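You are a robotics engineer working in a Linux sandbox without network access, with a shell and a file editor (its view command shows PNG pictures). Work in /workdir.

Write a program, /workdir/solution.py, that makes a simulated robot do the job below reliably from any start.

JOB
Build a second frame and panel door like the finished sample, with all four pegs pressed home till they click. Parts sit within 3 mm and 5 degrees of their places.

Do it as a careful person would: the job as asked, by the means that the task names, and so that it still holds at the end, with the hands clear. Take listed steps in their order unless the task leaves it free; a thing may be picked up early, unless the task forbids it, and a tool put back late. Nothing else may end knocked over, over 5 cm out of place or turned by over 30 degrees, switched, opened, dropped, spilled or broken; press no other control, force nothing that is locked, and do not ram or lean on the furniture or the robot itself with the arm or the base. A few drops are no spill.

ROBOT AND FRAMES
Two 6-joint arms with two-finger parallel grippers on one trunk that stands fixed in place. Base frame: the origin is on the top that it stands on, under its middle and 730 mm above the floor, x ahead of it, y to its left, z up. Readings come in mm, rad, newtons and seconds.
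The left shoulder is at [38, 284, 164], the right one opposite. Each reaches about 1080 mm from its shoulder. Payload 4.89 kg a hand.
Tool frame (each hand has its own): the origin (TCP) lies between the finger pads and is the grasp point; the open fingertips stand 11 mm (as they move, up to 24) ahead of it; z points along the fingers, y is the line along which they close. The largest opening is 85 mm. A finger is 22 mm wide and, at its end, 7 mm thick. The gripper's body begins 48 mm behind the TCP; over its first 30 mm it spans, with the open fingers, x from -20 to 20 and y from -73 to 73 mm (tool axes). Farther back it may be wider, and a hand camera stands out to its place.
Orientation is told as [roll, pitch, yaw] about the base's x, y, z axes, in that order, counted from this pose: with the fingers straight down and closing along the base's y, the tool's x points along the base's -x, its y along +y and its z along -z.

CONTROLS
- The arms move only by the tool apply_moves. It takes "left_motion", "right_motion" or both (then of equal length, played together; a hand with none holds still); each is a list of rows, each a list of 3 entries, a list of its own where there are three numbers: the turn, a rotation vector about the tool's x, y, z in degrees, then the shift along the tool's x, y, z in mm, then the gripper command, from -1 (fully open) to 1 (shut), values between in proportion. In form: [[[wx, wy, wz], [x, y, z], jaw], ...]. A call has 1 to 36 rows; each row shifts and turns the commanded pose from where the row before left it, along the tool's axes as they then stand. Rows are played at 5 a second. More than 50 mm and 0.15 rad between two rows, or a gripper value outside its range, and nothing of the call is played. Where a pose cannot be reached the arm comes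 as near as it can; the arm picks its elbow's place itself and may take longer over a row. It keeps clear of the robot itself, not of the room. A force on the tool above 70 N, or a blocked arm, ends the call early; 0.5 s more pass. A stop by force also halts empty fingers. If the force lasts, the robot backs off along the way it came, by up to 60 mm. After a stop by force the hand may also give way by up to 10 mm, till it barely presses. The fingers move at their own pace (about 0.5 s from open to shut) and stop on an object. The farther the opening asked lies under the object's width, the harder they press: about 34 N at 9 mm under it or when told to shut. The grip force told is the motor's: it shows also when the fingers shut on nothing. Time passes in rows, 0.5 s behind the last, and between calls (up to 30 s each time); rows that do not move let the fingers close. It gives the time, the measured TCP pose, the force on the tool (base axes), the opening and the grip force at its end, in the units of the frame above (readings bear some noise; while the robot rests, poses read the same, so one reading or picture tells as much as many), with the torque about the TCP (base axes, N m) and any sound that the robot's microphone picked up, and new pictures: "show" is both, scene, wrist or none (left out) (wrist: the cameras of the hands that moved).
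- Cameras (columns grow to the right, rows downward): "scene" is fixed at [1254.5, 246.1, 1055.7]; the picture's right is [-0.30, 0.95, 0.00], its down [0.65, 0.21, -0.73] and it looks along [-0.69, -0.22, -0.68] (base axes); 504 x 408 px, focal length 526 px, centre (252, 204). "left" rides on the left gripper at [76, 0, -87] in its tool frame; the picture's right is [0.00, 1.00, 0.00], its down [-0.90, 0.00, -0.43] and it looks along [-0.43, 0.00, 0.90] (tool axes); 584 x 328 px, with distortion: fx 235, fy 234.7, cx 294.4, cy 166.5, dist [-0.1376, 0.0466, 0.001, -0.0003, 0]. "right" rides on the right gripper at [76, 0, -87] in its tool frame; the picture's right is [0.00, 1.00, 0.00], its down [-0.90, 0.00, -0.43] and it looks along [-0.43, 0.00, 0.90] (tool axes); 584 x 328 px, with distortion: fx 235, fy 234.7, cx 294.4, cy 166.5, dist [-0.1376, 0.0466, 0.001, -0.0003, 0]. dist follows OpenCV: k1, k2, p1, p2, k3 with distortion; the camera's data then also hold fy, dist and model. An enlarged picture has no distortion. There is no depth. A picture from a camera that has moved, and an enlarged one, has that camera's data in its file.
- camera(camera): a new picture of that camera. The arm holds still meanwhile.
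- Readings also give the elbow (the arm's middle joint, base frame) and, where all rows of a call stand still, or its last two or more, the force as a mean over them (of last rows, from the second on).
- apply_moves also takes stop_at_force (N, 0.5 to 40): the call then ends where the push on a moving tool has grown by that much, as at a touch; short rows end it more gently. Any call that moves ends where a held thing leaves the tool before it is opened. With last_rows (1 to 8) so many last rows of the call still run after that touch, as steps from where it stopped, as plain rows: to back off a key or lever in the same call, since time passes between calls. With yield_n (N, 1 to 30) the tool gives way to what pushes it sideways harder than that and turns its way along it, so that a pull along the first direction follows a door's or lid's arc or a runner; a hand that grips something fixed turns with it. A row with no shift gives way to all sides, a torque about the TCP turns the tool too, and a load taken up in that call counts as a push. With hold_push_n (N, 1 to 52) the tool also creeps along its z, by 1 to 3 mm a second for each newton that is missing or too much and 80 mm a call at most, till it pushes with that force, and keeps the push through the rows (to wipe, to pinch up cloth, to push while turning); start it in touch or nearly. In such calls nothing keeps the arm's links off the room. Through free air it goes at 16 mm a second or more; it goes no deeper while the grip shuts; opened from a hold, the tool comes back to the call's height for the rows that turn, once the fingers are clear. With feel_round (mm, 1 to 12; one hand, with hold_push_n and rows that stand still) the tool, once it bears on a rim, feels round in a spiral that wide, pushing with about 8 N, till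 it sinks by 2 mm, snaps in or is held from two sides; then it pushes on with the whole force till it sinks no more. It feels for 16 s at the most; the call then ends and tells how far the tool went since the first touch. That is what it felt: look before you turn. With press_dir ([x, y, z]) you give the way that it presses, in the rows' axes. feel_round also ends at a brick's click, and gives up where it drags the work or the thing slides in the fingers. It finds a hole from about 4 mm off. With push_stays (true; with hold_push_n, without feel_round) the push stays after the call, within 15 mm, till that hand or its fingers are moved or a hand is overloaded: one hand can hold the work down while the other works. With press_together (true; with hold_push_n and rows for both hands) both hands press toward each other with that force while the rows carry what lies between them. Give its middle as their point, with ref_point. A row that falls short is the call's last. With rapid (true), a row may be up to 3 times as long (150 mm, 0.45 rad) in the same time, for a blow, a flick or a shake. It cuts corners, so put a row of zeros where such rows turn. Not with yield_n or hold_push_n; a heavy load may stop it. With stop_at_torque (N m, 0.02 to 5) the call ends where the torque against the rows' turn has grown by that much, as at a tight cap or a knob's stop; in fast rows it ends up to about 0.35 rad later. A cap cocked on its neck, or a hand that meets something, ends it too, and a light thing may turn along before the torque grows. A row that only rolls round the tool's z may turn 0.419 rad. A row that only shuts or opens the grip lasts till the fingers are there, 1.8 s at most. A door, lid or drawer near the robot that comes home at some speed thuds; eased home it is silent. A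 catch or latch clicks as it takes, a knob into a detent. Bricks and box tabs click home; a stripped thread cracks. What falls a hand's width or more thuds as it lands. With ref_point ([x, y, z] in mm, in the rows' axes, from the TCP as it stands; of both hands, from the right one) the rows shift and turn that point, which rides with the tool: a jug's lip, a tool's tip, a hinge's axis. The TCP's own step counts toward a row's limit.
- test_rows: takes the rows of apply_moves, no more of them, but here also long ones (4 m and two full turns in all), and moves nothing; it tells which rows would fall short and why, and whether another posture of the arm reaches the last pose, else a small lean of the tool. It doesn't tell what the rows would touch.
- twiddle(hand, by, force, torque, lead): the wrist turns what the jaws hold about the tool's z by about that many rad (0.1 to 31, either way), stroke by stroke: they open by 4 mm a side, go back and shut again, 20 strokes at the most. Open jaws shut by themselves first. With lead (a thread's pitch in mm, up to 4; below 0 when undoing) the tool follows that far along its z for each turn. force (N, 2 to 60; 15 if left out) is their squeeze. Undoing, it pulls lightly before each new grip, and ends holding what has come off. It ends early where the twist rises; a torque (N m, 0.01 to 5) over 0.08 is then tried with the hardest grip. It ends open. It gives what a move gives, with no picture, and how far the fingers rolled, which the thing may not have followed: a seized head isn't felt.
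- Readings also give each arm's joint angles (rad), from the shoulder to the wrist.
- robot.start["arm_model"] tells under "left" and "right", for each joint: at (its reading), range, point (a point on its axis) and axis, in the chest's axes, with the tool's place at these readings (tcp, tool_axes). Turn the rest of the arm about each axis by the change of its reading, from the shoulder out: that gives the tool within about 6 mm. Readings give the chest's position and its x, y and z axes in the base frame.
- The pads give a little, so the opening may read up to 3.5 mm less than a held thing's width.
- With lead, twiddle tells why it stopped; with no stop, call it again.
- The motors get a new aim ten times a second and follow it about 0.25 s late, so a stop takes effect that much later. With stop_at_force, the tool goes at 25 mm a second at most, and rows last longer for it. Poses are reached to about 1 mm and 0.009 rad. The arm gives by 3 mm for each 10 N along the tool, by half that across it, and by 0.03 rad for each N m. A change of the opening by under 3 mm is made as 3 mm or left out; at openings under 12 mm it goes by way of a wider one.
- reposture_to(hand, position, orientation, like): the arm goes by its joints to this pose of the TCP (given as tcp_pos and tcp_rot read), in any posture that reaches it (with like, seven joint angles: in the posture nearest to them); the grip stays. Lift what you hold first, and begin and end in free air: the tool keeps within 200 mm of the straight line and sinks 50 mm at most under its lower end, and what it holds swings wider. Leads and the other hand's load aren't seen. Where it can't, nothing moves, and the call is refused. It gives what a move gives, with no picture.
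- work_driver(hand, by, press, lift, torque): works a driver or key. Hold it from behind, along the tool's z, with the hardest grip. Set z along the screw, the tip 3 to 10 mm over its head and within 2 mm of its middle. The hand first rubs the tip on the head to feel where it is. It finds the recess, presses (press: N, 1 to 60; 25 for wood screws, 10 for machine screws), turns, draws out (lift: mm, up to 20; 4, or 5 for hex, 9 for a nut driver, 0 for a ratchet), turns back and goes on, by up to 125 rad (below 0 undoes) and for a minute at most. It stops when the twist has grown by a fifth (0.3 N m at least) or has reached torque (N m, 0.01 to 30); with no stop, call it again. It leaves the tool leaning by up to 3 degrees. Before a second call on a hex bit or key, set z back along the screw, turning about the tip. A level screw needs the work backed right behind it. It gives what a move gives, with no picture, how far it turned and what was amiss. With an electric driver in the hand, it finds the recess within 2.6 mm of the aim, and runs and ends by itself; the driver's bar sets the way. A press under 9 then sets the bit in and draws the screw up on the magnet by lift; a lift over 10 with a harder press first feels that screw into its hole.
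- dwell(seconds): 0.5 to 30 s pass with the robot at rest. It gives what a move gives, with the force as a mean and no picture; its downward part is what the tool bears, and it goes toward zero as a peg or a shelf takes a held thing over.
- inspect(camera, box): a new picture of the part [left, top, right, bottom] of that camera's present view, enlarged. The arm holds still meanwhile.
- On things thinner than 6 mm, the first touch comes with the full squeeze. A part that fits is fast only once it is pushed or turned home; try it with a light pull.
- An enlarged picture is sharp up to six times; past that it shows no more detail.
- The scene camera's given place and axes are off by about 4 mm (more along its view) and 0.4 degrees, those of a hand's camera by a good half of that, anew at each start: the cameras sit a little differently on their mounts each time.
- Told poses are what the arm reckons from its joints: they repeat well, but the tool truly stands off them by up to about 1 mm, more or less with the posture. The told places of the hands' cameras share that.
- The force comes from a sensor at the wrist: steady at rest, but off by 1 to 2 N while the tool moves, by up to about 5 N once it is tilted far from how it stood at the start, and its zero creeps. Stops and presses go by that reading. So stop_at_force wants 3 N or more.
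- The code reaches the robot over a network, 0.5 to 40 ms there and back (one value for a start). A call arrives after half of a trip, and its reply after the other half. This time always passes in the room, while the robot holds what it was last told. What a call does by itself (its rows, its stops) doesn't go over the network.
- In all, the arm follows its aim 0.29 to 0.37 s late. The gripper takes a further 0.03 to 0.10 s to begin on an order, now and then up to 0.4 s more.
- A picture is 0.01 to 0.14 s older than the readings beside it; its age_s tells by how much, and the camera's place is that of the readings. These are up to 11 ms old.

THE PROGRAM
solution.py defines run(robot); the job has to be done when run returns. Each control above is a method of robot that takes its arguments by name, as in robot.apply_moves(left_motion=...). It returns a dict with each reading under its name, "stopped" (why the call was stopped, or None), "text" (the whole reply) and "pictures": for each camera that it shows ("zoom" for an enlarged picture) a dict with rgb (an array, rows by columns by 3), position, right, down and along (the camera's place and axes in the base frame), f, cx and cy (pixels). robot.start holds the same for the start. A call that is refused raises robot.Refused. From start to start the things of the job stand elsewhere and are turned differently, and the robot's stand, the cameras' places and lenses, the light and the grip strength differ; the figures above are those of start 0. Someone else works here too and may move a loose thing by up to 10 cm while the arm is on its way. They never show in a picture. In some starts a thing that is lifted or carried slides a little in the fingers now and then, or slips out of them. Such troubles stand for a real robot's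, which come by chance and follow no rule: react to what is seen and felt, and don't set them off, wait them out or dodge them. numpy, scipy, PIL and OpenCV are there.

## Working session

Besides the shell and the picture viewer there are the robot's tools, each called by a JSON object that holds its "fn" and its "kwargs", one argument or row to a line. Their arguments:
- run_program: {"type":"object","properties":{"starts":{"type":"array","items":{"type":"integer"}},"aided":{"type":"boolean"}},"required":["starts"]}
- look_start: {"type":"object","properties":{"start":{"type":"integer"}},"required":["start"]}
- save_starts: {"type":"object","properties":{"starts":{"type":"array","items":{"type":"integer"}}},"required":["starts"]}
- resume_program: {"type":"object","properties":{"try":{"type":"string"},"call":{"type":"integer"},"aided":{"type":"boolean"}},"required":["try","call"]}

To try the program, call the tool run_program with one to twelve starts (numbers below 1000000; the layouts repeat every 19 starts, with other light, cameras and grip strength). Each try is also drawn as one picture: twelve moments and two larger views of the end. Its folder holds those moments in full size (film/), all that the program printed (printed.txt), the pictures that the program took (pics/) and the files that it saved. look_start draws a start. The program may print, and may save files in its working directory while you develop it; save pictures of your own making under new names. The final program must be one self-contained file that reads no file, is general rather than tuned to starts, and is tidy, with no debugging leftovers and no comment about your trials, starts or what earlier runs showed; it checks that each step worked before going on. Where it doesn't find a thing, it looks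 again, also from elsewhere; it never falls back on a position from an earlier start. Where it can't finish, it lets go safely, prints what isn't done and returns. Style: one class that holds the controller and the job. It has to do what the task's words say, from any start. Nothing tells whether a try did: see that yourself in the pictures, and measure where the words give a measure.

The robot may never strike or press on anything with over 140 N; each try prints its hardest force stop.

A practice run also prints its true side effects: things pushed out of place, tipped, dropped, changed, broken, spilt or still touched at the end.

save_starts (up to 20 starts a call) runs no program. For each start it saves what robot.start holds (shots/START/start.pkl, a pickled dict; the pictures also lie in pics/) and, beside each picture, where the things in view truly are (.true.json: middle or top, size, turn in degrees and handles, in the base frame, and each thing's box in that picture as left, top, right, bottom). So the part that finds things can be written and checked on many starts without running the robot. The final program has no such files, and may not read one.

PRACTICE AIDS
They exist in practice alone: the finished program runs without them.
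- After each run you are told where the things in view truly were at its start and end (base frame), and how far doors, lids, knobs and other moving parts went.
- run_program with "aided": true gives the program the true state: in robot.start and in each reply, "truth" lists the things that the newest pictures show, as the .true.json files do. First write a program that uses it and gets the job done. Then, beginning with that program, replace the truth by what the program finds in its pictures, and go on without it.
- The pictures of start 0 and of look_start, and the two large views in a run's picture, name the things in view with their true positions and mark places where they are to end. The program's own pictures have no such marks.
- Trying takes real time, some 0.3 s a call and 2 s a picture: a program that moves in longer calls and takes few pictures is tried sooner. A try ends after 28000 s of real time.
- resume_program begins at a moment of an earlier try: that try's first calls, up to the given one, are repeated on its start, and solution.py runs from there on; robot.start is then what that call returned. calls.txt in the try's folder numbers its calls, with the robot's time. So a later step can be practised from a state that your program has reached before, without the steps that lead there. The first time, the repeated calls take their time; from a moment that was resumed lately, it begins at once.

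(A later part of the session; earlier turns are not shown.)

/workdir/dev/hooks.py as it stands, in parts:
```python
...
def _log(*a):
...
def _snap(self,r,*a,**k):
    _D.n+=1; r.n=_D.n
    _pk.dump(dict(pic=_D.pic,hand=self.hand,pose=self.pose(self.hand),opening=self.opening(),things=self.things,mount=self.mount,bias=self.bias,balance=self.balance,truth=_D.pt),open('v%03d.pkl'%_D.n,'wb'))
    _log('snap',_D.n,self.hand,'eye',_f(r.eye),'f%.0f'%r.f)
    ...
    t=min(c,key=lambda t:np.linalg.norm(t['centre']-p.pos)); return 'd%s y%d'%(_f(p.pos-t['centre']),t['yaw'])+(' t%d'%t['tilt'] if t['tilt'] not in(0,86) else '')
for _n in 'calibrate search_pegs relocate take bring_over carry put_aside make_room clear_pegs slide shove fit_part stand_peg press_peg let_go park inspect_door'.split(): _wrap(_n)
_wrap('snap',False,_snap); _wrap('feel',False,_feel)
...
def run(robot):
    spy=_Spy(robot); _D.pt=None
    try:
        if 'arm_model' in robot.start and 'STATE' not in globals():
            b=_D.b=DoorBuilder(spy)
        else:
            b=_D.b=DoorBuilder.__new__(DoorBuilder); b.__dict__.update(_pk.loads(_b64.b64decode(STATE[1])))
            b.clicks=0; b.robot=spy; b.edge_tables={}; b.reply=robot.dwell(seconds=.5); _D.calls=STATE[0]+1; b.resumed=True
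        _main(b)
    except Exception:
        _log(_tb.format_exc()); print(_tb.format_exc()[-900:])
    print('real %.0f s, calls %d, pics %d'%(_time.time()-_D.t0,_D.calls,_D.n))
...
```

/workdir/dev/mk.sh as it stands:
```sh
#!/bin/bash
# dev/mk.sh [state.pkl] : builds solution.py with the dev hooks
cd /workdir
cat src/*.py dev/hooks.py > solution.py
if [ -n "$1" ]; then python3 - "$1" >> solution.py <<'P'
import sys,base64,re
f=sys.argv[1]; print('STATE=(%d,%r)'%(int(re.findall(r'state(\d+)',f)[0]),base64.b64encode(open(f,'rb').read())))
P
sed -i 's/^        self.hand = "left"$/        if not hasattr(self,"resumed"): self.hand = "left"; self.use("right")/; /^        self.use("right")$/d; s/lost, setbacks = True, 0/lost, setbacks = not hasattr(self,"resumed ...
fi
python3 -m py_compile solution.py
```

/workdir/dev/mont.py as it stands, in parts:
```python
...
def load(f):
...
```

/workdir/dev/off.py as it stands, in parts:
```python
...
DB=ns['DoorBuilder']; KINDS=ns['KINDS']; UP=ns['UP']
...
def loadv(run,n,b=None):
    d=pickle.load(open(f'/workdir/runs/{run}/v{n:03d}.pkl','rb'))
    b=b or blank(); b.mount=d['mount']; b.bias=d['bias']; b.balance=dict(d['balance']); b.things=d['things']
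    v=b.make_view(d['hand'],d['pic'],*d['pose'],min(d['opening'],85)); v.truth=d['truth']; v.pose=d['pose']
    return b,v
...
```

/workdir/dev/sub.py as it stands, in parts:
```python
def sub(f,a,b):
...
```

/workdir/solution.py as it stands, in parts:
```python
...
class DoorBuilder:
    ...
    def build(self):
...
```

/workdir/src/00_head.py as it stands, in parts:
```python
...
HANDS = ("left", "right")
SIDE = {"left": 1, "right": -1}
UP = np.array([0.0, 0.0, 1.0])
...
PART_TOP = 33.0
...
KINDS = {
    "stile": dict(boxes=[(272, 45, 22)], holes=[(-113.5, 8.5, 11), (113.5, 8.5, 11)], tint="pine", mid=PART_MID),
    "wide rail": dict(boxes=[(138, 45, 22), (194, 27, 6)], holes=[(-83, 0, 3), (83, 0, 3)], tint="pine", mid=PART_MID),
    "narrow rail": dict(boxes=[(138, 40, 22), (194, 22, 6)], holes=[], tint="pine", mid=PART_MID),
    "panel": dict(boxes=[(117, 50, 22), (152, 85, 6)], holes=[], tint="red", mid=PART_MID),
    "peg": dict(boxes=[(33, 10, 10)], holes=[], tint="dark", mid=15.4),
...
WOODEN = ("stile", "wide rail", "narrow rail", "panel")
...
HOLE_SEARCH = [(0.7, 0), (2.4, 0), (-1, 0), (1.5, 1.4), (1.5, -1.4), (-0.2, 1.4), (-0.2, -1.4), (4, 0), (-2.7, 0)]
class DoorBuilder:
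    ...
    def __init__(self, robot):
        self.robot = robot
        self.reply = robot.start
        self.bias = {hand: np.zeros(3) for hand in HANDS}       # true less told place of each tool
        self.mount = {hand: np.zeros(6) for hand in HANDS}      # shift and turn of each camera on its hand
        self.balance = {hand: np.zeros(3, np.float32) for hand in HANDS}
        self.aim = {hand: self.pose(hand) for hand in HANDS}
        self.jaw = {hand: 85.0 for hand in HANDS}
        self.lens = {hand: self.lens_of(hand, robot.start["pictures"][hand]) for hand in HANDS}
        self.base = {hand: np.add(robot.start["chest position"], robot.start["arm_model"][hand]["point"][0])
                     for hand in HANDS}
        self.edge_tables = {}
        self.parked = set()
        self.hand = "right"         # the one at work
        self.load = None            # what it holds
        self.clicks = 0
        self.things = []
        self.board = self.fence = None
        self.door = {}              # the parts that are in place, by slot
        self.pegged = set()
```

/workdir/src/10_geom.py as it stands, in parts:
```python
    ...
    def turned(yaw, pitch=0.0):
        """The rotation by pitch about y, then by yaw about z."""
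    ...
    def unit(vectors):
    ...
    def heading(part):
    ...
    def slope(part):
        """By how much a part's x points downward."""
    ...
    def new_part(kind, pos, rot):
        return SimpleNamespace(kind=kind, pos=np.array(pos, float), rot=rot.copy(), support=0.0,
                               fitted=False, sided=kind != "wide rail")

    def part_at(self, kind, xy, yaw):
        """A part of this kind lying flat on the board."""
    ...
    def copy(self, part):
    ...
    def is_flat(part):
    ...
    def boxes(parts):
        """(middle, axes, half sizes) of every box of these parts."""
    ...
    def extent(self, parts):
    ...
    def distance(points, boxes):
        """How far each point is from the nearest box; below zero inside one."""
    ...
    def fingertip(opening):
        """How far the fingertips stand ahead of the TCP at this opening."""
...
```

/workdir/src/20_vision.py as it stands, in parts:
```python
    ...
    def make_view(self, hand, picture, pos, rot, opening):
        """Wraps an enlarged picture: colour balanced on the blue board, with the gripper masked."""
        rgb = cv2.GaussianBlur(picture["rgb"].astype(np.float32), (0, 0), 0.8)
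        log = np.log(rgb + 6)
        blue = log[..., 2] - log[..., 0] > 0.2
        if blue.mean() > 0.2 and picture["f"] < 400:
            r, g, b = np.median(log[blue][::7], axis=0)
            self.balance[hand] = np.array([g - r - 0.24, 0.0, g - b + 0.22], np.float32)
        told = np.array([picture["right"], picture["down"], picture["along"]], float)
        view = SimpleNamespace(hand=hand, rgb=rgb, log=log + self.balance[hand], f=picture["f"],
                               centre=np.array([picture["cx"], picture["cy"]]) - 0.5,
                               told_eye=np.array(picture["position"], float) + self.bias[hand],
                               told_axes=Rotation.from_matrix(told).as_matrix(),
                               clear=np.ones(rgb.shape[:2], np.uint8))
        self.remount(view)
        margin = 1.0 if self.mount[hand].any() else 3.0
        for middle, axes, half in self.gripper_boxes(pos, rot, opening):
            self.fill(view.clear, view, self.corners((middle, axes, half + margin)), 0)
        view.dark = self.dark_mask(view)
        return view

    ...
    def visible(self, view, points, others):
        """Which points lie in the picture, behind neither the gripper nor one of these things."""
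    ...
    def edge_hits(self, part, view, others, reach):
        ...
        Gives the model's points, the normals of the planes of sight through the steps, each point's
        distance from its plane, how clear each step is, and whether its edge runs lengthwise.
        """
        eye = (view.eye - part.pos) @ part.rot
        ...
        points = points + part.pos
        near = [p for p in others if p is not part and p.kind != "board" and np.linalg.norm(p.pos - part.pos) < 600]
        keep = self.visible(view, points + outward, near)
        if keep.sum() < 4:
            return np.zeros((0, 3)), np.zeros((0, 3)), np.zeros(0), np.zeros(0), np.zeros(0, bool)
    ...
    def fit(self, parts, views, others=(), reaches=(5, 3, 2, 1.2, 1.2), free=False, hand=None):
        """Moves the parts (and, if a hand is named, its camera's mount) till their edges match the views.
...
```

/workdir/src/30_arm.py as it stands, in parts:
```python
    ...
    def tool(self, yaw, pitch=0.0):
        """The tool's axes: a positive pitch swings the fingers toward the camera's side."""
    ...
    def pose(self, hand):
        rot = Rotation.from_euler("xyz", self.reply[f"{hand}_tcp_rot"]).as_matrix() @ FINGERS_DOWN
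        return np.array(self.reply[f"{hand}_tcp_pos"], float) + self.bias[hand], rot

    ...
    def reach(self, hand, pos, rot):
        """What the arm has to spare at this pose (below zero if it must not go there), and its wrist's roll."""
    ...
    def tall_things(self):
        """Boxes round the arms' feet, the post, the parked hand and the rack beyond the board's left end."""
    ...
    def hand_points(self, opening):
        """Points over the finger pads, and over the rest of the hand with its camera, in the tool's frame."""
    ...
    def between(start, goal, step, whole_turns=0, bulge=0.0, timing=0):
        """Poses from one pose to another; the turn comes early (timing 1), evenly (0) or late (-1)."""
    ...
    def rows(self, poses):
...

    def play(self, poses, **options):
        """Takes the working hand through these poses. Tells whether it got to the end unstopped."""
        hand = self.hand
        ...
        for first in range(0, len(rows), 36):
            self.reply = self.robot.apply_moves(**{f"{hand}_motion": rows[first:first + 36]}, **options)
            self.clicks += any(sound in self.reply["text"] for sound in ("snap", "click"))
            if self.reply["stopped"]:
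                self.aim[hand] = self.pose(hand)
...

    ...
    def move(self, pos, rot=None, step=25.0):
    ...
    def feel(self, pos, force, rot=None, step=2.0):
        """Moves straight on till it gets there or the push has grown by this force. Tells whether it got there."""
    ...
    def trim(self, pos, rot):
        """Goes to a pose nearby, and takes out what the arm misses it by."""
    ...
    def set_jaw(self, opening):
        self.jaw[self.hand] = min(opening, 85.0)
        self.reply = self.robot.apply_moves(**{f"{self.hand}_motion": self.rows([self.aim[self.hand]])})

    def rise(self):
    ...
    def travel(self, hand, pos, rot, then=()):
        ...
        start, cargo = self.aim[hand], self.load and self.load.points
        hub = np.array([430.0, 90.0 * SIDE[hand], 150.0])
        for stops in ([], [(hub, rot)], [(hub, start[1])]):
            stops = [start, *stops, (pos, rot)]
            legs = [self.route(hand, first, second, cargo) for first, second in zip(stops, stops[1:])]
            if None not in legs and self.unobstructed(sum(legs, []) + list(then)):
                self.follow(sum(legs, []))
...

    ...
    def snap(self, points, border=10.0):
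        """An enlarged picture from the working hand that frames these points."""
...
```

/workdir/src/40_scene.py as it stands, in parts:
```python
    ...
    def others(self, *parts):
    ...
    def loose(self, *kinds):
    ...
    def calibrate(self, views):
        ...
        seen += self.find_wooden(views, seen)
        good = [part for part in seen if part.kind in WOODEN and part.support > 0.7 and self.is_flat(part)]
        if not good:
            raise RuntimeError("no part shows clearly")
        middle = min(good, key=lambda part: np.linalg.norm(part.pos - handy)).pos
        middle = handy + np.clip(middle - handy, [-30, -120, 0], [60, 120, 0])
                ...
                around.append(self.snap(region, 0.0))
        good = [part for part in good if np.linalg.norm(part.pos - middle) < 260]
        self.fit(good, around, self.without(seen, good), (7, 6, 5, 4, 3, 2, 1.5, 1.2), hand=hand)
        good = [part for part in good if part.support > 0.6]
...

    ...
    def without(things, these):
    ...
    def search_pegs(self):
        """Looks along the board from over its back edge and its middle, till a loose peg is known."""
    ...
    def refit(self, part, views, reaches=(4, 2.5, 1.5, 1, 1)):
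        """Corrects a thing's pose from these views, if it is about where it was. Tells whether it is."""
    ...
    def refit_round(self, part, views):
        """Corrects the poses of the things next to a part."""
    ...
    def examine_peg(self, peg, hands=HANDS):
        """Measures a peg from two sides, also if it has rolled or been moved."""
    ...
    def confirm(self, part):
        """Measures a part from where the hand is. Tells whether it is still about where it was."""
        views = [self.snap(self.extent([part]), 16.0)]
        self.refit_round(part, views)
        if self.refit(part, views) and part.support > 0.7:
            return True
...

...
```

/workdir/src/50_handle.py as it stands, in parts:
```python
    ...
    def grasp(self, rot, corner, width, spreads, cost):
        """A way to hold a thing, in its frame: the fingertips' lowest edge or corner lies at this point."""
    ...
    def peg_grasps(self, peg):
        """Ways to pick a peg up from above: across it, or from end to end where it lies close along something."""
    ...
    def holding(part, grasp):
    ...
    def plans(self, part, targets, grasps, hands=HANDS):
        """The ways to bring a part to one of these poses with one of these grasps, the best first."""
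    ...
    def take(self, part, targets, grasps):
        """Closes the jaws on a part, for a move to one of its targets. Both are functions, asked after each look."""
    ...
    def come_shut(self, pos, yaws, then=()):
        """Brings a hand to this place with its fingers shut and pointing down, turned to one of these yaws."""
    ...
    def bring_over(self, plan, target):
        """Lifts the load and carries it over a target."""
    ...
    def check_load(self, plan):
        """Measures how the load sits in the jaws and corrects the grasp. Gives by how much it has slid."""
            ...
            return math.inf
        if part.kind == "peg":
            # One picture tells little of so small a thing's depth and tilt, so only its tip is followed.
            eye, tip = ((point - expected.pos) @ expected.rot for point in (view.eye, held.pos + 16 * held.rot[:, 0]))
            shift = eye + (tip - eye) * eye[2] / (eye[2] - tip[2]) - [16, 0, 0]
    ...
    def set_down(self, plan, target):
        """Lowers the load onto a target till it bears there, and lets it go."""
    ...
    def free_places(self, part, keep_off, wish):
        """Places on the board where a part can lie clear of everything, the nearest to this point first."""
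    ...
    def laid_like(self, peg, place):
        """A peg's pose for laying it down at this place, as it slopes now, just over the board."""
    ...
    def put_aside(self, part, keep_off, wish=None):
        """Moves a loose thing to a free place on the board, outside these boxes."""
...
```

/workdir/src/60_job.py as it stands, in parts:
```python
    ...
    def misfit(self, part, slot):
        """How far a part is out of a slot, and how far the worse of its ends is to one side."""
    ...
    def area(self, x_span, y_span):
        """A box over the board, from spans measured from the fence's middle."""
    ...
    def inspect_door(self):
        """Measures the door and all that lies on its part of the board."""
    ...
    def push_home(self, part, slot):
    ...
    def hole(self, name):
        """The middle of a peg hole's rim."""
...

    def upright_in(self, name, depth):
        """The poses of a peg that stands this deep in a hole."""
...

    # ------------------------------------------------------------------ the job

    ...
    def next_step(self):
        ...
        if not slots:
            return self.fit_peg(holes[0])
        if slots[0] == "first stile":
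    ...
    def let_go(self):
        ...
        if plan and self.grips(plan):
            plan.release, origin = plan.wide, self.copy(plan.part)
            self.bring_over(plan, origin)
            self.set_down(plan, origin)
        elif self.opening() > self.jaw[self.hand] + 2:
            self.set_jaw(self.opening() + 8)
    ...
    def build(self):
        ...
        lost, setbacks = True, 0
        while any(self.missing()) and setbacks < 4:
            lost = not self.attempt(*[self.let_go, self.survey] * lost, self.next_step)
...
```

View /workdir/dev/m.png

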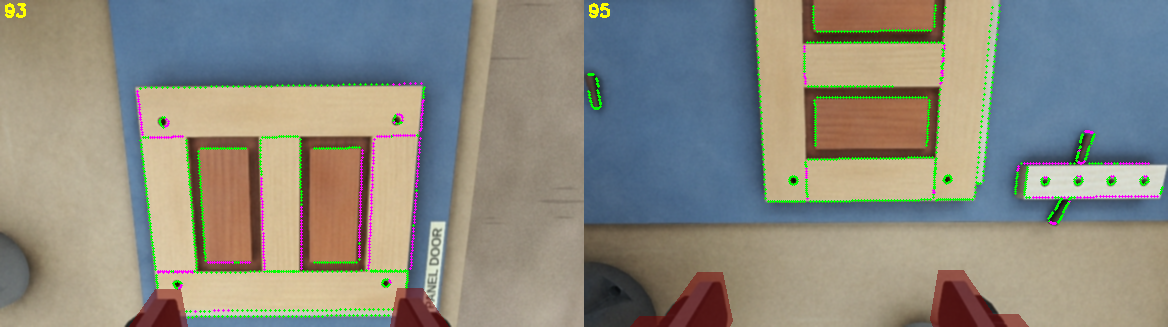

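```bash
cd /workdir && cat >> dev/off.py <<'P'
def loads(run,n=None):
    fs=sorted(glob.glob(f'/workdir/runs/{run}/state*.pkl'))
    f=fs[-1] if n is None else f'/workdir/runs/{run}/state{n:04d}.pkl'
    b=DB.__new__(DB); b.__dict__.update(pickle.load(open(f,'rb'))); b.edge_tables={}
    return b
P
cat > /tmp/t.py <<'P'
import sys; sys.path.insert(0,'/workdir/dev')
from off import *
b=loads('021_start13'); _,v=loadv('021_start13',95,b)
b.hand='right'; b.parked={'left'}; b.aim['left']=(np.array([335.,170,555]),b.tool(-20)); b.aim['right']=v.pose
print(v.pose, b.reach('right',*v.pose))
goal=(np.array([335.,-170,555]),b.tool(20))
pts=b.hand_points(85)[1][::3]; tall=b.tall_things()
for g in (goal,(np.array([430.,-90,150]),v.pose[1])):
  for turns in (0,1,-1):
    ps=b.between(v.pose,g,45,turns)
    print(turns,[(round(b.reach('right',*p)[0]),round(b.reach('right',*p)[1]),round(b.distance(p[0]+pts@p[1].T,tall).min())) for p in ps][:14])
print(b.distance(v.pose[0]+pts@v.pose[1].T,tall).min())
P
python3 /tmp/t.py
```

```text
(array([200.4, 111.8, 268.9]), array([[ 9.74345864e-01, -4.27650840e-05,  2.25055849e-01],
       [ 3.96896312e-04, -9.99998100e-01, -1.90832314e-03],
       [ 2.25055503e-01,  1.94869059e-03, -9.74343996e-01]])) (np.float64(69.99832494924767), 114.12486528308327)
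0 [(66, 108, 33), (62, 102, 24), (58, 97, 14), (54, 91, 2), (50, 85, 0), (45, 80, 5), (41, 74, 10), (37, 69, 6), (33, 64, 10), (29, 58, 26), (26, 53, 42), (24, 48, 60), (22, 43, 72), (21, 38, 80)]
1 [(69, 107, 42), (68, 100, 38), (66, 92, 32), (65, 85, 26), (64, 78, 22), (63, 70, 19), (61, 63, 16), (60, 56, 13), (58, 49, 9), (57, 41, 7), (56, 34, 7), (54, 27, 14), (53, 20, 7), (51, 12, 0)]
-1 [(67, 123, 32), (64, 131, 21), (61, 140, 14), (57, 149, 8), (32, 157, 2), (6, 166, -3), (-21, 175, -2), (-25, -176, 4), (2, -167, 9), (29, -158, 10), (33, -150, 14), (30, -141, 5), (27, -131, -2), (25, -122, 1)]
0 [(70, 118, 24), (70, 123, -4), (72, 127, -1), (76, 132, 17), (82, 137, 45), (79, 142, 74), (64, 147, 103), (50, 151, 132)]
1 [(70, 107, 43), (70, 100, 34), (70, 92, 25), (70, 85, 18), (70, 78, 12), (70, 71, 6), (70, 63, 2), (70, 56, 2), (70, 49, 14), (70, 42, 9), (70, 35, -2), (70, 27, -12), (71, 20, -13), (71, 13, -11)]
-1 [(70, 123, 41), (70, 132, 34), (70, 140, 25), (57, 149, 18), (31, 158, 12), (4, 167, 6), (-22, 175, 2), (-24, -176, -1), (3, -167, -3), (29, -158, -4), (56, -149, -4), (70, -141, -4), (71, -132, -3), (71, -123, -1)]
45.05507093817645
```

View /workdir/start0/pics/000_scene.png

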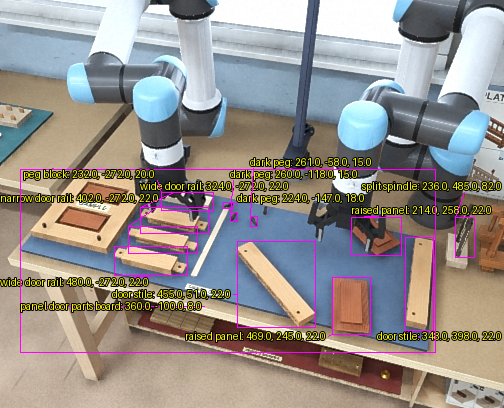

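```bash
cd /workdir && python3 - <<'P'
import json,glob
for i in range(19):
    out=[]
    for f in sorted(glob.glob(f'shots/{i}/pics/*.true.json')):
        d=json.load(open(f)); d=d if isinstance(d,list) else d.get('things',d)
        for t in d:
            if 'stile' in t['name'] or 'parts board' in t['name']:
                s=(t['name'][:10],tuple(int(x) for x in t['centre'][:2]),int(t['yaw']))
                if s not in out: out.append(s)
    print(i,[(s[1],s[2]) if 'stile' in s[0] else ('B',s[1][1]) for s in out])
P
```

```text
0 [((348, 398), -90), ((455, 51), -40), ('B', -100)]
1 [((348, 498), -90), ((341, 121), 114), ('B', 0)]
2 [((295, 488), 0), ((348, -18), 90), ('B', 0)]
3 [((348, 398), -90), ((457, 49), 143)]
4 [((414, 441), -106), ((348, -118), 90), ('B', -100)]
5 [((348, 498), -90), ((348, -18), 90), ('B', 0)]
6 [((348, 498), -90), ((348, -18), 90), ('B', 0)]
7 [((348, 398), -90), ((348, -118), 90), ('B', -100)]
8 [((278, 513), -91), ((348, -18), 90), ('B', 0)]
9 [((443, 524), 28), ((327, 26), -102), ('B', 0)]
10 [((426, 484), 90), ((444, 107), -155), ('B', 0)]
11 [((348, 498), -90), ((411, 113), -127), ('B', 0)]
12 [((348, 498), -90), ((348, -18), 90), ('B', 0)]
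13 [((348, 498), -90), ((348, -18), 90), ('B', 0)]
14 [((348, 398), -90), ((348, -118), 90), ('B', -100)]
15 [((298, 539), -96), ((351, 151), -112), ('B', 50)]
16 [((348, 498), -90), ((348, -18), 90), ('B', 0)]
17 [((348, 498), -90), ((391, 42), 91), ('B', 0)]
18 [((348, 498), -90), ((377, 103), -166), ('B', 0)]
```

```bash
cd /workdir && cat dev/sub.py && cat > /tmp/e.py <<'P'
import sys; sys.path.insert(0,'/workdir/dev')
from sub import sub
import re
# bias removed
sub('00_head','''        self.bias = {hand: np.zeros(3) for hand in HANDS}       # true less told place of each tool
''','')
sub('20_vision','np.array(picture["position"], float) + self.bias[hand]','np.array(picture["position"], float)')
sub('30_arm','float) + self.bias[hand], rot','float), rot')
sub('00_head','''        self.pegged = set()
''','''        self.pegged = set()         # the holes whose pegs have clicked
        self.standing = None        # a peg that stands in a hole and has not clicked
''')
sub('10_geom','''fitted=False, sided=kind != "wide rail")''','''fitted=False, sided=kind != "wide rail", hole=None, tried=set())''')
# seams
sub('20_vision','''        keep = self.visible(view, points + outward, near)
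''','''        seam = self.distance(points + outward - UP, self.boxes(near)) < 0
        keep = self.visible(view, points + outward, near) & ~seam
''')
# sounds
sub('30_arm','''    def play(self, poses, **options):''','''    def send(self, rows, **options):
        self.reply = self.robot.apply_moves(**{f"{self.hand}_motion": rows}, **options)
        self.clicks += any(sound in self.reply["text"] for sound in ("snap", "click"))

    def play(self, poses, **options):''')
sub('30_arm','''            self.reply = self.robot.apply_moves(**{f"{hand}_motion": rows[first:first + 36]}, **options)
            self.clicks += any(sound in self.reply["text"] for sound in ("snap", "click"))
''','''            self.send(rows[first:first + 36], **options)
''')
sub('30_arm','''        self.reply = self.robot.apply_moves(**{f"{self.hand}_motion": self.rows([self.aim[self.hand]])})
''','''        self.send(self.rows([self.aim[self.hand]]))
''')
sub('30_arm','''        hub = np.array([430.0, 90.0 * SIDE[hand], 150.0])
        for stops in ([], [(hub, rot)], [(hub, start[1])]):
            stops = [start, *stops, (pos, rot)]
''','''        hub = np.array([430.0, 90.0 * SIDE[hand], 150.0])
        low = np.minimum(start[0], [np.inf, np.inf, 150.0]), start[1]
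        for lead, stops in itertools.product(([], [low]), ([], [(hub, rot)], [(hub, start[1])])):
            stops = [start, *lead, *stops, (pos, rot)]
''')
# calibration
sub('40_scene','''        good = [part for part in seen if part.kind in WOODEN and part.support > 0.7 and self.is_flat(part)]
        if not good:
            raise RuntimeError("no part shows clearly")
''','''        good = [self.part_at(part.kind, part.pos, self.heading(part)) for part in seen if part.kind in WOODEN]
        seen = [part for part in seen if part.kind not in WOODEN] + good
        if good:
            self.fit(good, views, self.without(seen, good), (7, 5, 4, 3, 2, 1.5), hand=hand)
        good = [part for part in good if part.support > 0.65]
        if not good:
            self.mount[hand] = np.zeros(6)
            raise RuntimeError("no part shows clearly")
''')
sub('40_scene','''        good = [part for part in good if np.linalg.norm(part.pos - middle) < 260]
''','''        good = [part for part in good if np.linalg.norm(part.pos - middle) < 260] or good
''')
sub('40_scene','''        views = [self.snap(self.extent([part]), 16.0)]
        self.refit_round(part, views)
''','''        if part.hole:
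            part.pos[:2] = self.measure_hole(part.hole)[:2]
            return True
        views = [self.snap(self.extent([part]), 16.0)]
        self.refit_round(part, views)
''')
sub('40_scene','''        if part.kind == "peg":
            return self.examine_peg(part)
        patch''','''        if part.hole:
            return self.inspect_door()
        if part.kind == "peg":
            return self.examine_peg(part)
        patch''')
s=open('/workdir/src/60_job.py').read()
a=s.index('    def upright_in(self'); b=s.index('    # ------------------------------------------------------------------ the job')
s=s[:a]+'''    def measure_hole(self, name):
        """Measures a hole, with its stile, from where the hand is."""
        self.refit(self.door[name[0]], [self.snap(self.hole(name)[None], 35.0)], (3, 2, 1.5, 1, 0.8))
        return self.hole(name)

    def upright_in(self, name, depth):
        """The poses of a peg that stands this deep in a hole."""
        middle = self.hole(name) + (16.5 - depth) * UP
        return [self.new_part("peg", middle, self.turned(yaw, 90)) for yaw in range(0, 360, 30)]

    def head_grasps(self, peg):
        """Ways to take a peg by its head so that it can be stood in a hole."""
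        if peg.rot[2, 0] < -0.95:
            return self.peg_grasps(peg)
        if abs(peg.rot[2, 0]) > 0.15 or abs(peg.pos[2] - KINDS["peg"]["mid"]) > 2:
            return []
        return [self.grasp(self.tool(180, 60), np.array([-7.8, 0, -3.8]), 10, (12,), 0)]

    def hovering(self, plan, name, height):
        """The hand's pose when the tip of the peg that it holds is this high over a hole."""
        return self.holding(self.new_part("peg", self.hole(name) + (16.5 + height) * UP, plan.target.rot), plan.grasp)

    def stand_peg(self, name):
        """Picks a loose peg up and stands it in this hole."""
        if not self.loose("peg"):
            self.search_pegs()

        def plan_for(peg):
            return next(self.plans(peg, self.upright_in(name, 10), self.head_grasps(peg)), None)

        def effort(peg):
            plan = next(self.plans(peg, [peg], self.peg_grasps(peg)), None)
            return -1 if plan_for(peg) else plan.cost if plan else 99

        peg = min(self.loose("peg"), key=effort)
        if not plan_for(peg):
            self.put_aside(peg, [self.area((-190, 190), (-60, 290))], self.fence.pos + self.fence.rot @ [30, -140, 0])
        self.examine_peg(peg)
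        plan = self.take(peg, lambda: self.upright_in(name, 10), lambda: self.head_grasps(peg))
        pos, rot = self.pose(self.hand)
        plan.grasp.pos, plan.grasp.rot = (pos - peg.pos) @ peg.rot * [1, 0, 1], peg.rot.T @ rot
        self.bring_over(plan, plan.target)
        self.move(*self.hovering(plan, name, 9.0))
        if self.slope(peg) < 45 and self.check_load(plan) > 3.5:
            raise RuntimeError("a peg has slid in the fingers")
        self.insert_peg(plan, name)

    def shift_peg(self, name):
        """Draws the standing peg out and stands it in another hole."""
        peg = self.standing
        plan = self.take(peg, lambda: self.upright_in(name, 10), lambda: self.head_grasps(peg))
        self.standing, peg.hole, peg.fitted = None, None, False
        if not self.feel(self.aim[self.hand][0] + 24 * UP, 8.0):
            raise RuntimeError("a peg does not come out")
        self.bring_over(plan, plan.target)
        self.move(*self.hovering(plan, name, 9.0))
        self.insert_peg(plan, name)

    def insert_peg(self, plan, name):
        """Feels for a hole with the tip of the held peg, and lets the peg go in it."""
        self.measure_hole(name)
        pos, rot = self.hovering(plan, name, 2.0)
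        ways = np.array([self.unit(rot[:, 0] * [1, 1, 0]), rot[:, 1]])
        for shift in np.array(HOLE_SEARCH) @ ways:
            self.trim(pos + shift, rot)
            self.feel(pos + shift - 12 * UP, 4.0, step=1.0)
            if 4.5 < pos[2] - self.pose(self.hand)[0][2] < 10:
                self.feel(pos + shift - 12 * UP, 7.0, step=1.0)
            depth = pos[2] - 2 - self.pose(self.hand)[0][2]
            if depth > 6:
                break
            self.move(self.aim[self.hand][0] + (depth + 2) * UP)
        else:
            raise RuntimeError("a peg does not find its hole")
        peg = self.standing = plan.part
        peg.pos, peg.rot = self.hole(name) + (16.5 - depth) * UP, plan.target.rot
        peg.hole, peg.fitted = name, True
        self.load = None
        self.set_jaw(plan.release)
        self.move(self.aim[self.hand][0] - 22 * rot[:, 2])
        self.rise()

    def press_peg(self):
        """Presses the standing peg with the shut fingertips, harder and harder, and listens for its click."""
        peg, clicks = self.standing, self.clicks
        rim = self.hole(peg.hole) + self.fingertip(0) * UP
        self.come_shut(rim + 32 * UP, range(-180, 180, 30))
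        if self.feel(rim + 8 * UP, 5.0):
            self.things, self.standing = self.others(peg), None
            raise RuntimeError("no peg stands in the hole")
        for force in (20, 35, 52):
            if self.clicks == clicks:
                self.play([self.aim[self.hand]] * 6, hold_push_n=force)
        pos, rot = self.aim[self.hand] = self.pose(self.hand)
        self.play(self.between((pos, rot), (pos + 35 * UP, rot), 7.0))
        self.aim[self.hand] = self.pose(self.hand)
        self.rise()
        proud = pos[2] - rim[2]
        peg.pos[2] = PART_TOP + proud - 15.5
        if proud > 16.5:
            self.push_home(self.door["second stile"], "second stile")
            raise RuntimeError("a peg does not go down")
        if self.clicks > clicks:
            self.pegged.add(peg.hole)
            self.standing = None
        else:
            peg.tried.add(peg.hole)

    def fit_peg(self, holes):
        """Takes a peg to one of these free holes after the other, till it clicks in one."""
        if self.misfit(self.door["second stile"], "second stile")[0] > 0.9:
            self.push_home(self.door["second stile"], "second stile")
        if not self.standing:
            self.stand_peg(holes[0])
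        peg = self.standing
        while self.standing:
            untried = [name for name in holes if name not in peg.tried]
            if not untried:
                peg.tried.clear()
                raise RuntimeError("a peg clicks in none of the holes")
            if peg.hole not in untried:
                self.shift_peg(min(untried, key=lambda name: np.linalg.norm(self.hole(name) - peg.pos)))
            self.press_peg()

'''+s[b:]
s=s.replace('return self.fit_peg(holes[0])','return self.fit_peg(holes)')
s=s.replace('''            plan.release, origin = plan.wide, self.copy(plan.part)
            self.bring_over(plan, origin)
            self.set_down(plan, origin)
''','''            plan.release, place = plan.wide, self.copy(plan.part)
            if place.kind == "peg" and abs(self.slope(place)) > 45:
                free = self.free_places(plan.part, [self.area((-190, 190), (-60, 290))], place.pos)
                targets = [self.laid_like(place, spot) for spot in itertools.islice(free, 12)]
                place = getattr(next(self.plans(place, targets, [plan.grasp], [self.hand]), None), "target", place)
            self.bring_over(plan, place)
            self.set_down(plan, place)
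''')
s=s.replace('setbacks < 4','setbacks < 8')
open('/workdir/src/60_job.py','w').write(s)
s=open('/workdir/dev/hooks.py').read()
s=s.replace('bias=self.bias,','').replace('stand_peg press_peg','stand_peg shift_peg insert_peg press_peg')
open('/workdir/dev/hooks.py','w').write(s)
s=open('/workdir/dev/off.py').read()
s=s.replace(" b.bias=d['bias'];","")
open('/workdir/dev/off.py','w').write(s)
P
python3 /tmp/e.py && grep -n bias src/*.py; dev/lg.sh 021_start2 454 560 | grep -v -E ' snap |trim|jaw|confirm' | cut -c1-260
```

```text
def sub(f,a,b):
    f='/workdir/src/'+f if '/' not in f else f
    s=open(f).read(); assert s.count(a)==1,(f,a,s.count(a)); open(f,'w').write(s.replace(a,b))
454 door first :<stile 347.8 -16.9 y0.2 s0.84>d[-0.2 1.1 0.0] y90 middle:[-1.5 0.2] near r:[0.7 0.6] far ra:[-2.3 0.5] far pa:[-0.7 0.8] near p:[0.3 0
454 stand_peg (first stile 0)
454 put_aside <peg 150.8 -291.1 7.0 y-25.6 t-7.9 s0.81> (([360.4 68.1 13.5] R(0.1,180.0) [190.0 175.0 60.0])) [391.0 -186.8 13.5]
454 park
461 examined <peg 149.1 -290.1 4.8 y155.2 t3.0 s0.92> d[-0.9 0.9 -0.2] y78
461 carry <peg 149.1 -290.1 4.8 y155.2 t3.0 s0.92> (<peg 389.3 -186.0 16.3 y-179.8 t3.0>)
462 obstructed left hand would fall short: row 15, 16, 17, 18 (row 15: the arm would meet the other arm; short by 12.0 mm and 0.122 rad; another postu
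463 obstructed left hand would fall short: row 14, 15 (row 14: the arm would meet the other arm; short by 18.0 mm and 0.0 rad; another posture of the 
464 obstructed left hand would fall short: row 13, 14 (row 13: the arm would meet the other arm; short by 25.0 mm and 0.105 rad; another posture of th
464 no travel left [155.5 -293.0 95.0] R(-24.8,-0.0)
465 obstructed left hand would fall short: row 15, 16, 17, 18 (row 15: the arm would meet the other arm; short by 7.0 mm and 0.07 rad; another posture
466 obstructed left hand would fall short: row 14, 15 (row 14: the arm would meet the other arm; short by 15.0 mm and 0.0 rad; another posture of the 
467 obstructed left hand would fall short: row 13, 14 (row 13: the arm would meet the other arm; short by 21.0 mm and 0.087 rad; another posture of th
467 no travel left [160.0 -295.1 95.0] R(-24.8,-0.0)
470 approach <plan left g[-8.1 0.0 20.7] w10 wide24 rel24 c1.9> [155.5 -293.0 95.0] R(155.2,-0.0)
472 robot: ["left hand out of reach, approached as far as the arm can: row 2 (row 2: the arm would meet the robot's body; short by 12.0 mm and 0.0 rad
477 feel [154.0 -293.1 25.9] 5 ok [0.7 -0.2 3.4] F [0.5 -0.4 0.6]
487 examined <peg 147.0 -293.1 4.8 y150.7 t3.0 s0.86> d[-1.0 0.9 -0.2] y-140
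487 relocated <peg 147.0 -293.1 4.8 y150.7 t3.0 s0.86> d[-1.0 0.9 -0.2] y-140
488 obstructed left hand would fall short: row 5, 6, 7, 8 (row 5: the arm would meet the other arm; short by 7.0 mm and 0.052 rad; another posture of 
489 obstructed left hand would fall short: row 11, 12 (row 11: the arm would meet the other arm; short by 18.0 mm and 0.0 rad; another posture of the 
490 obstructed left hand would fall short: row 11, 12 (row 11: the arm would meet the other arm; short by 16.0 mm and 0.017 rad; another posture of th
490 no travel left [153.0 -296.5 95.0] R(-29.3,0.0)
491 obstructed left hand would fall short: row 5, 6, 7, 8 (row 5: the arm would meet the other arm; short by 4.0 mm and 0.035 rad; another posture of 
492 obstructed left hand would fall short: row 11, 12 (row 11: the arm would meet the other arm; short by 15.0 mm and 0.0 rad; another posture of the 
493 obstructed left hand would fall short: row 11, 12 (row 11: the arm would meet the other arm; short by 14.0 mm and 0.017 rad; another posture of th
493 no travel left [157.4 -299.0 95.0] R(-29.3,0.0)
494 obstructed left hand would fall short: row 11, 12 (row 11: the arm would meet the other arm; short by 6.0 mm and 0.209 rad; another posture of the
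495 obstructed left hand would fall short: row 16, 17 (row 16: the arm would meet the other arm; short by 7.0 mm and 0.035 rad; another posture of the
495 no travel left [153.0 -296.5 95.0] R(150.7,-0.0)
496 obstructed left hand would fall short: row 5, 6, 7, 8 (row 5: the arm would meet the other arm; short by 9.0 mm and 0.07 rad; another posture of t
497 obstructed left hand would fall short: row 11, 12 (row 11: the arm would meet the other arm; short by 19.0 mm and 0.0 rad; another posture of the 
498 obstructed left hand would fall short: row 11, 12 (row 11: the arm would meet the other arm; short by 19.0 mm and 0.017 rad; another posture of th
498 no travel left [148.7 -294.1 95.0] R(-29.3,0.0)
499 obstructed left hand would fall short: row 5, 6, 7, 8 (row 5: the arm would meet the other arm; short by 7.0 mm and 0.052 rad; another posture of 
500 obstructed left hand would fall short: row 11, 12 (row 11: the arm would meet the other arm; short by 18.0 mm and 0.0 rad; another posture of the 
501 obstructed left hand would fall short: row 11, 12 (row 11: the arm would meet the other arm; short by 16.0 mm and 0.017 rad; another posture of th
501 no travel left [153.0 -296.5 95.0] R(-29.3,0.0)
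502 obstructed left hand would fall short: row 11, 12 (row 11: the arm would meet the other arm; short by 4.0 mm and 0.175 rad; another posture of the
503 obstructed left hand would fall short: row 16, 17 (row 16: the arm would meet the other arm; short by 6.0 mm and 0.035 rad; another posture of the
503 no travel left [157.4 -299.0 95.0] R(150.7,-0.0)
504 obstructed left hand would fall short: row 11, 12 (row 11: the arm would meet the other arm; short by 7.0 mm and 0.262 rad; another posture of the
505 obstructed left hand would fall short: row 16, 17 (row 16: the arm would meet the other arm; short by 9.0 mm and 0.052 rad; another posture of the
505 no travel left [148.7 -294.1 95.0] R(150.7,-0.0)
506 obstructed left hand would fall short: row 5, 6, 7, 8 (row 5: the arm would meet the other arm; short by 4.0 mm and 0.035 rad; another posture of 
507 obstructed left hand would fall short: row 11, 12 (row 11: the arm would meet the other arm; short by 15.0 mm and 0.0 rad; another posture of the 
508 obstructed left hand would fall short: row 11, 12 (row 11: the arm would meet the other arm; short by 14.0 mm and 0.017 rad; another posture of th
508 no travel left [157.4 -299.0 95.0] R(-29.3,0.0)
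509 obstructed left hand would fall short: row 11, 12 (row 11: the arm would meet the other arm; short by 6.0 mm and 0.209 rad; another posture of the
510 obstructed left hand would fall short: row 16, 17 (row 16: the arm would meet the other arm; short by 7.0 mm and 0.035 rad; another posture of the
510 no travel left [153.0 -296.5 95.0] R(150.7,-0.0)
511 obstructed left hand would fall short: row 8, 9, 10 (row 8: the arm would meet the other arm; short by 9.0 mm and 0.105 rad; another posture of th
513 robot: ['left hand out of reach, approached as far as the arm can: row 22 (row 22: the arm would meet the other arm; short by 4.0 mm and 0.0 rad)'
513 approach <plan left g[-8.1 0.0 23.1] w10 wide24 rel24 c2.5> [154.3 -292.9 96.4] R(-29.3,20.1)
515 robot: ["left hand out of reach, approached as far as the arm can: row 2 (row 2: the arm would meet the robot's body; short by 13.0 mm and 0.0 rad
520 feel [155.2 -297.3 28.3] 5 ok [-0.5 -0.4 0.5] F [0.6 0.5 0.9]
526 feel [396.2 -185.9 40.1] 5 ok [-0.9 0.7 0.4] F [0.6 0.8 0.6]
533 examined <peg 387.6 -184.1 15.8 y-177.3 t3.0 s1.00> d[0.6 -0.1 0.8] y167
534 approach <plan left g[-23.2 0.0 17.8] w10 wide22 rel22 c0.4> [409.8 -183.1 95.0] R(2.7,57.0)
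541 feel [411.9 -182.5 34.7] 5 ok [-0.4 0.2 -0.5] F [1.7 2.2 1.7]
546 load slid 1.19
551 feel [220.2 0.1 62.8] 4 STOP [-0.2 0.4 9.2] F [1.1 -1.1 0.3]
556 feel [218.8 0.9 62.8] 4 ok [-0.4 -0.5 -0.2] F [0.8 -0.7 0.4]
559 press_peg (first stile 0) <peg 235.1 -10.1 39.3 y150.0 t90.0 s1.00>Traceback (most recent call last):
  File "/tmp/e.py", line 5, in <module>
    sub('00_head','''        self.bias = {hand: np.zeros(3) for hand in HANDS}       # true less told place of each tool
    ~~~^^^^^^^^^^^^^^^^^^^^^^^^^^^^^^^^^^^^^^^^^^^^^^^^^^^^^^^^^^^^^^^^^^^^^^^^^^^^^^^^^^^^^^^^^^^^^^^^^^^^^^^^^^^^^^^^^
    ''','')
    ^^^^^^^
  File "/workdir/dev/sub.py", line 3, in sub
    s=open(f).read(); assert s.count(a)==1,(f,a,s.count(a)); open(f,'w').write(s.replace(a,b))
      ~~~~^^^
FileNotFoundError: [Errno 2] No such file or directory: '/workdir/src/00_head'
```

```bash
cd /workdir && sed -i "s|f='/workdir/src/'+f if '/' not in f else f|f='/workdir/src/'+f.replace('.py','')+'.py' if '/' not in f else f|" dev/sub.py && python3 /tmp/e.py && grep -n bias src/*.py; cat > dev/exp5.py <<'P'
def _main(b):
    b.build()
    name=sorted(b.pegged)[0]
    rim=b.hole(name)+b.fingertip(0)*UP
    b.come_shut(rim+32*UP,range(-180,180,30)); b.jaw[b.hand]=22; b.move(rim+32*UP)
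    b.trim(b.measure_hole(name)+(b.fingertip(10)+5)*UP,b.aim[b.hand][1]); b.set_jaw(0); p=b.aim[b.hand][0].copy()
    for z in (0,2,4,6,8):
        b.move(p+z*UP); _log('EXP pull',z,b.pose(b.hand)[0][2]-p[2],b.reply[b.hand+'_wrist_force'][2])
    b.move(p); b.set_jaw(22); b.rise()
P
python3 - <<'P'
s=open('/workdir/dev/hooks.py').read()
s=s.replace("b.clicks=0;","b.clicks=0; b.__dict__.setdefault('standing',None); [(t.__dict__.setdefault('hole',None),t.__dict__.setdefault('tried',set())) for t in b.things];")
open('/workdir/dev/hooks.py','w').write(s)
P
dev/mk.sh runs/021_start0/state0526.pkl && cat dev/exp5.py >> solution.py
```

```text
(no output)
```

{"fn": "resume_program", "kwargs": {
  "try": "021_start0",
  "call": 526,
  "aided": true
}}

```text
start 0: the program ran to its end; ended at 1049 s after 195 calls; force stops 0; side effects: none; picture: runs/025_start0/film.png
truly, at the start (base frame, mm): door stile middle [348.0, 398.0, 22.0], turned -90.0 degrees; narrow door rail middle [402.0, -272.0, 22.0], turned 90.0 degrees; wide door rail middle [480.0, -272.0, 22.0], turned 90.0 degrees; wide door rail middle [324.0, -272.0, 22.0], turned -90.0 degrees; raised panel middle [469.0, 245.0, 22.0], turned -170.0 degrees; raised panel middle [214.0, 258.0, 22.0], turned 47.0 degrees; dark peg middle [224.0, -147.0, 18.0], turned -147.0 degrees; dark peg middle [260.0, -118.0, 15.0], turned -110.0 degrees; dark peg middle [261.0, -58.0, 15.0], turned 119.0 degrees; door stile middle [455.0, 51.0, 22.0], turned -40.0 degrees; panel door parts board middle [360.0, -100.0, 8.0], turned 90.0 degrees; peg block middle [232.0, -272.0, 20.0], turned 90.0 degrees; split spindle middle [236.0, 485.0, 82.0], turned 90.0 degrees
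truly, at the end (base frame, mm): door stile middle [362.0, -118.0, 22.0], turned 90.0 degrees; narrow door rail middle [362.0, -26.0, 22.0], turned 90.0 degrees; wide door rail middle [476.0, -26.0, 22.0], turned 90.0 degrees; wide door rail middle [249.0, -26.0, 22.0], turned -90.0 degrees; raised panel middle [417.0, -27.0, 22.0], turned -90.0 degrees; raised panel middle [306.0, -27.0, 22.0], turned 90.0 degrees; dark peg middle [249.0, 57.0, 30.0], turned 112.0 degrees; dark peg middle [249.0, -109.0, 30.0], turned 104.0 degrees; dark peg middle [476.0, -110.0, 30.0], turned 167.0 degrees; dark peg middle [476.0, 57.0, 30.0], turned 54.0 degrees; door stile middle [362.0, 65.0, 22.0], turned -90.0 degrees; panel door parts board middle [360.0, -100.0, 8.0], turned 90.0 degrees; peg block middle [232.0, -272.0, 20.0], turned 90.0 degrees; finished sample door middle [348.0, -508.0, 29.0], turned 90.0 degrees
real 204 s, calls 721, pics 32
```

```bash
cd /workdir && X='door first|examined' dev/lg.sh 025_start0
```

```text
529 stand_peg (first stile 0)
548 load slid 1.26
548 insert_peg <plan left g[-24.0 0.4 18.0] w10 wide22 rel22 c0.7> (first stile 0)
551 feel [238.7 -93.0 63.5] 4 ok [0.4 -0.3 -0.4] F [0.1 -1.3 -1.6]
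554 press_peg
557 feel [248.4 -109.0 64.9] 5 STOP [-0.2 0.2 5.2] F [-0.4 -0.2 1.1]
558 robot: [] 20 69.7
559 robot: [] 35 69.5
560 robot: [] 52 69.3
562 shift_peg (second stile 1)
572 feel [249.0 -109.5 85.5] 8 ok [-0.6 0.2 0.8] F [-0.6 -0.7 -0.8]
575 insert_peg <plan left g[-31.6 0.0 0.0] w10 wide24 rel24 c0.4> (second stile 1)
580 feel [248.1 57.2 71.1] 4 ok [-0.2 -0.2 -0.0] F [-0.6 0.1 0.0]
583 press_peg
586 feel [248.5 56.6 64.9] 5 STOP [-0.4 -0.4 6.7] F [-0.4 -0.5 1.1]
587 robot: ['heard: snap'] 20 69.8
590 shove <stile 361.8 66.1 y179.9 s0.94> second stile 0.00 14.00
594 feel [361.8 93.1 38.4] 14 STOP [0.3 5.5 0.3] F [-0.3 1.6 -0.1]
596 shove <stile 361.8 65.4 y179.9 s0.94> second stile -90.00 10.00
600 feel [271.8 93.2 38.4] 10 STOP [0.1 5.3 0.3] F [-0.2 1.2 -0.2]
602 shove <stile 361.8 65.4 y179.9 s0.94> second stile 90.00 10.00
606 feel [451.8 93.0 38.4] 10 STOP [-0.7 5.5 -0.3] F [-0.5 1.8 -0.1]
608 stand_peg (first stile 0)
627 load slid 0.56
627 insert_peg <plan left g[-23.6 -0.7 17.9] w10 wide22 rel22 c1.1> (first stile 0)
632 feel [239.8 -93.0 63.1] 4 ok [0.2 0.4 0.4] F [-0.2 -1.1 -1.2]
635 press_peg
638 feel [248.5 -109.4 64.9] 5 STOP [1.2 -0.2 6.5] F [-0.3 -0.4 1.2]
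639 robot: ['heard: snap'] 20 69.8
642 stand_peg (first stile 1)
659 load slid 1.20
659 insert_peg <plan left g[-24.1 0.7 17.2] w10 wide22 rel22 c0.3> (first stile 1)
664 feel [460.3 -101.2 63.6] 4 ok [-0.0 0.0 -0.3] F [-0.6 0.4 -0.8]
667 press_peg
670 feel [476.2 -109.5 64.9] 5 STOP [0.1 -0.2 6.6] F [-0.6 -0.6 1.3]
671 robot: ['heard: snap'] 20 69.9
674 stand_peg (second stile 0)
691 load slid 0.66
691 insert_peg <plan left g[-23.9 -0.0 17.6] w10 wide22 rel22 c0.3> (second stile 0)
696 feel [460.1 65.9 63.4] 4 ok [0.5 0.1 0.2] F [-0.4 0.5 -0.7]
699 press_peg
702 feel [476.0 56.7 64.9] 5 STOP [0.6 -0.1 6.5] F [-0.4 -0.2 0.6]
703 robot: ['heard: snap'] 20 70.0
714 EXP pull 0 -0.049660994994553675 -0.3
715 EXP pull 2 1.0503390050054477 -2.7
716 EXP pull 4 3.0503390050054477 -4.0
717 EXP pull 6 4.550339005005448 -5.0
718 EXP pull 8 5.750339005005451 -5.8
```

```bash
cd /workdir && dev/mk.sh && cat > dev/sm.sh <<'P'
#!/bin/bash
# dev/sm.sh NNN : one-screen summary of every try of a run
for d in /workdir/runs/$1_*; do echo "== $(basename $d) snaps $(grep -c 'heard: snap' $d/log.txt) thuds $(grep -c 'thud' $d/log.txt) $(tail -1 $d/printed.txt)"; grep -E '!!|Traceback|Error' $d/log.txt | sed -E 's/^ *([0-9]+) +[0-9]+ +/  \1 /; s/a move was stopped: stopped in //; s/; the commanded.*//' | cut -c1-110 | uniq | head -${N:-12}; grep 'Not done' $d/printed.txt; done
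P
chmod +x dev/sm.sh
```

```text
(no output)
```

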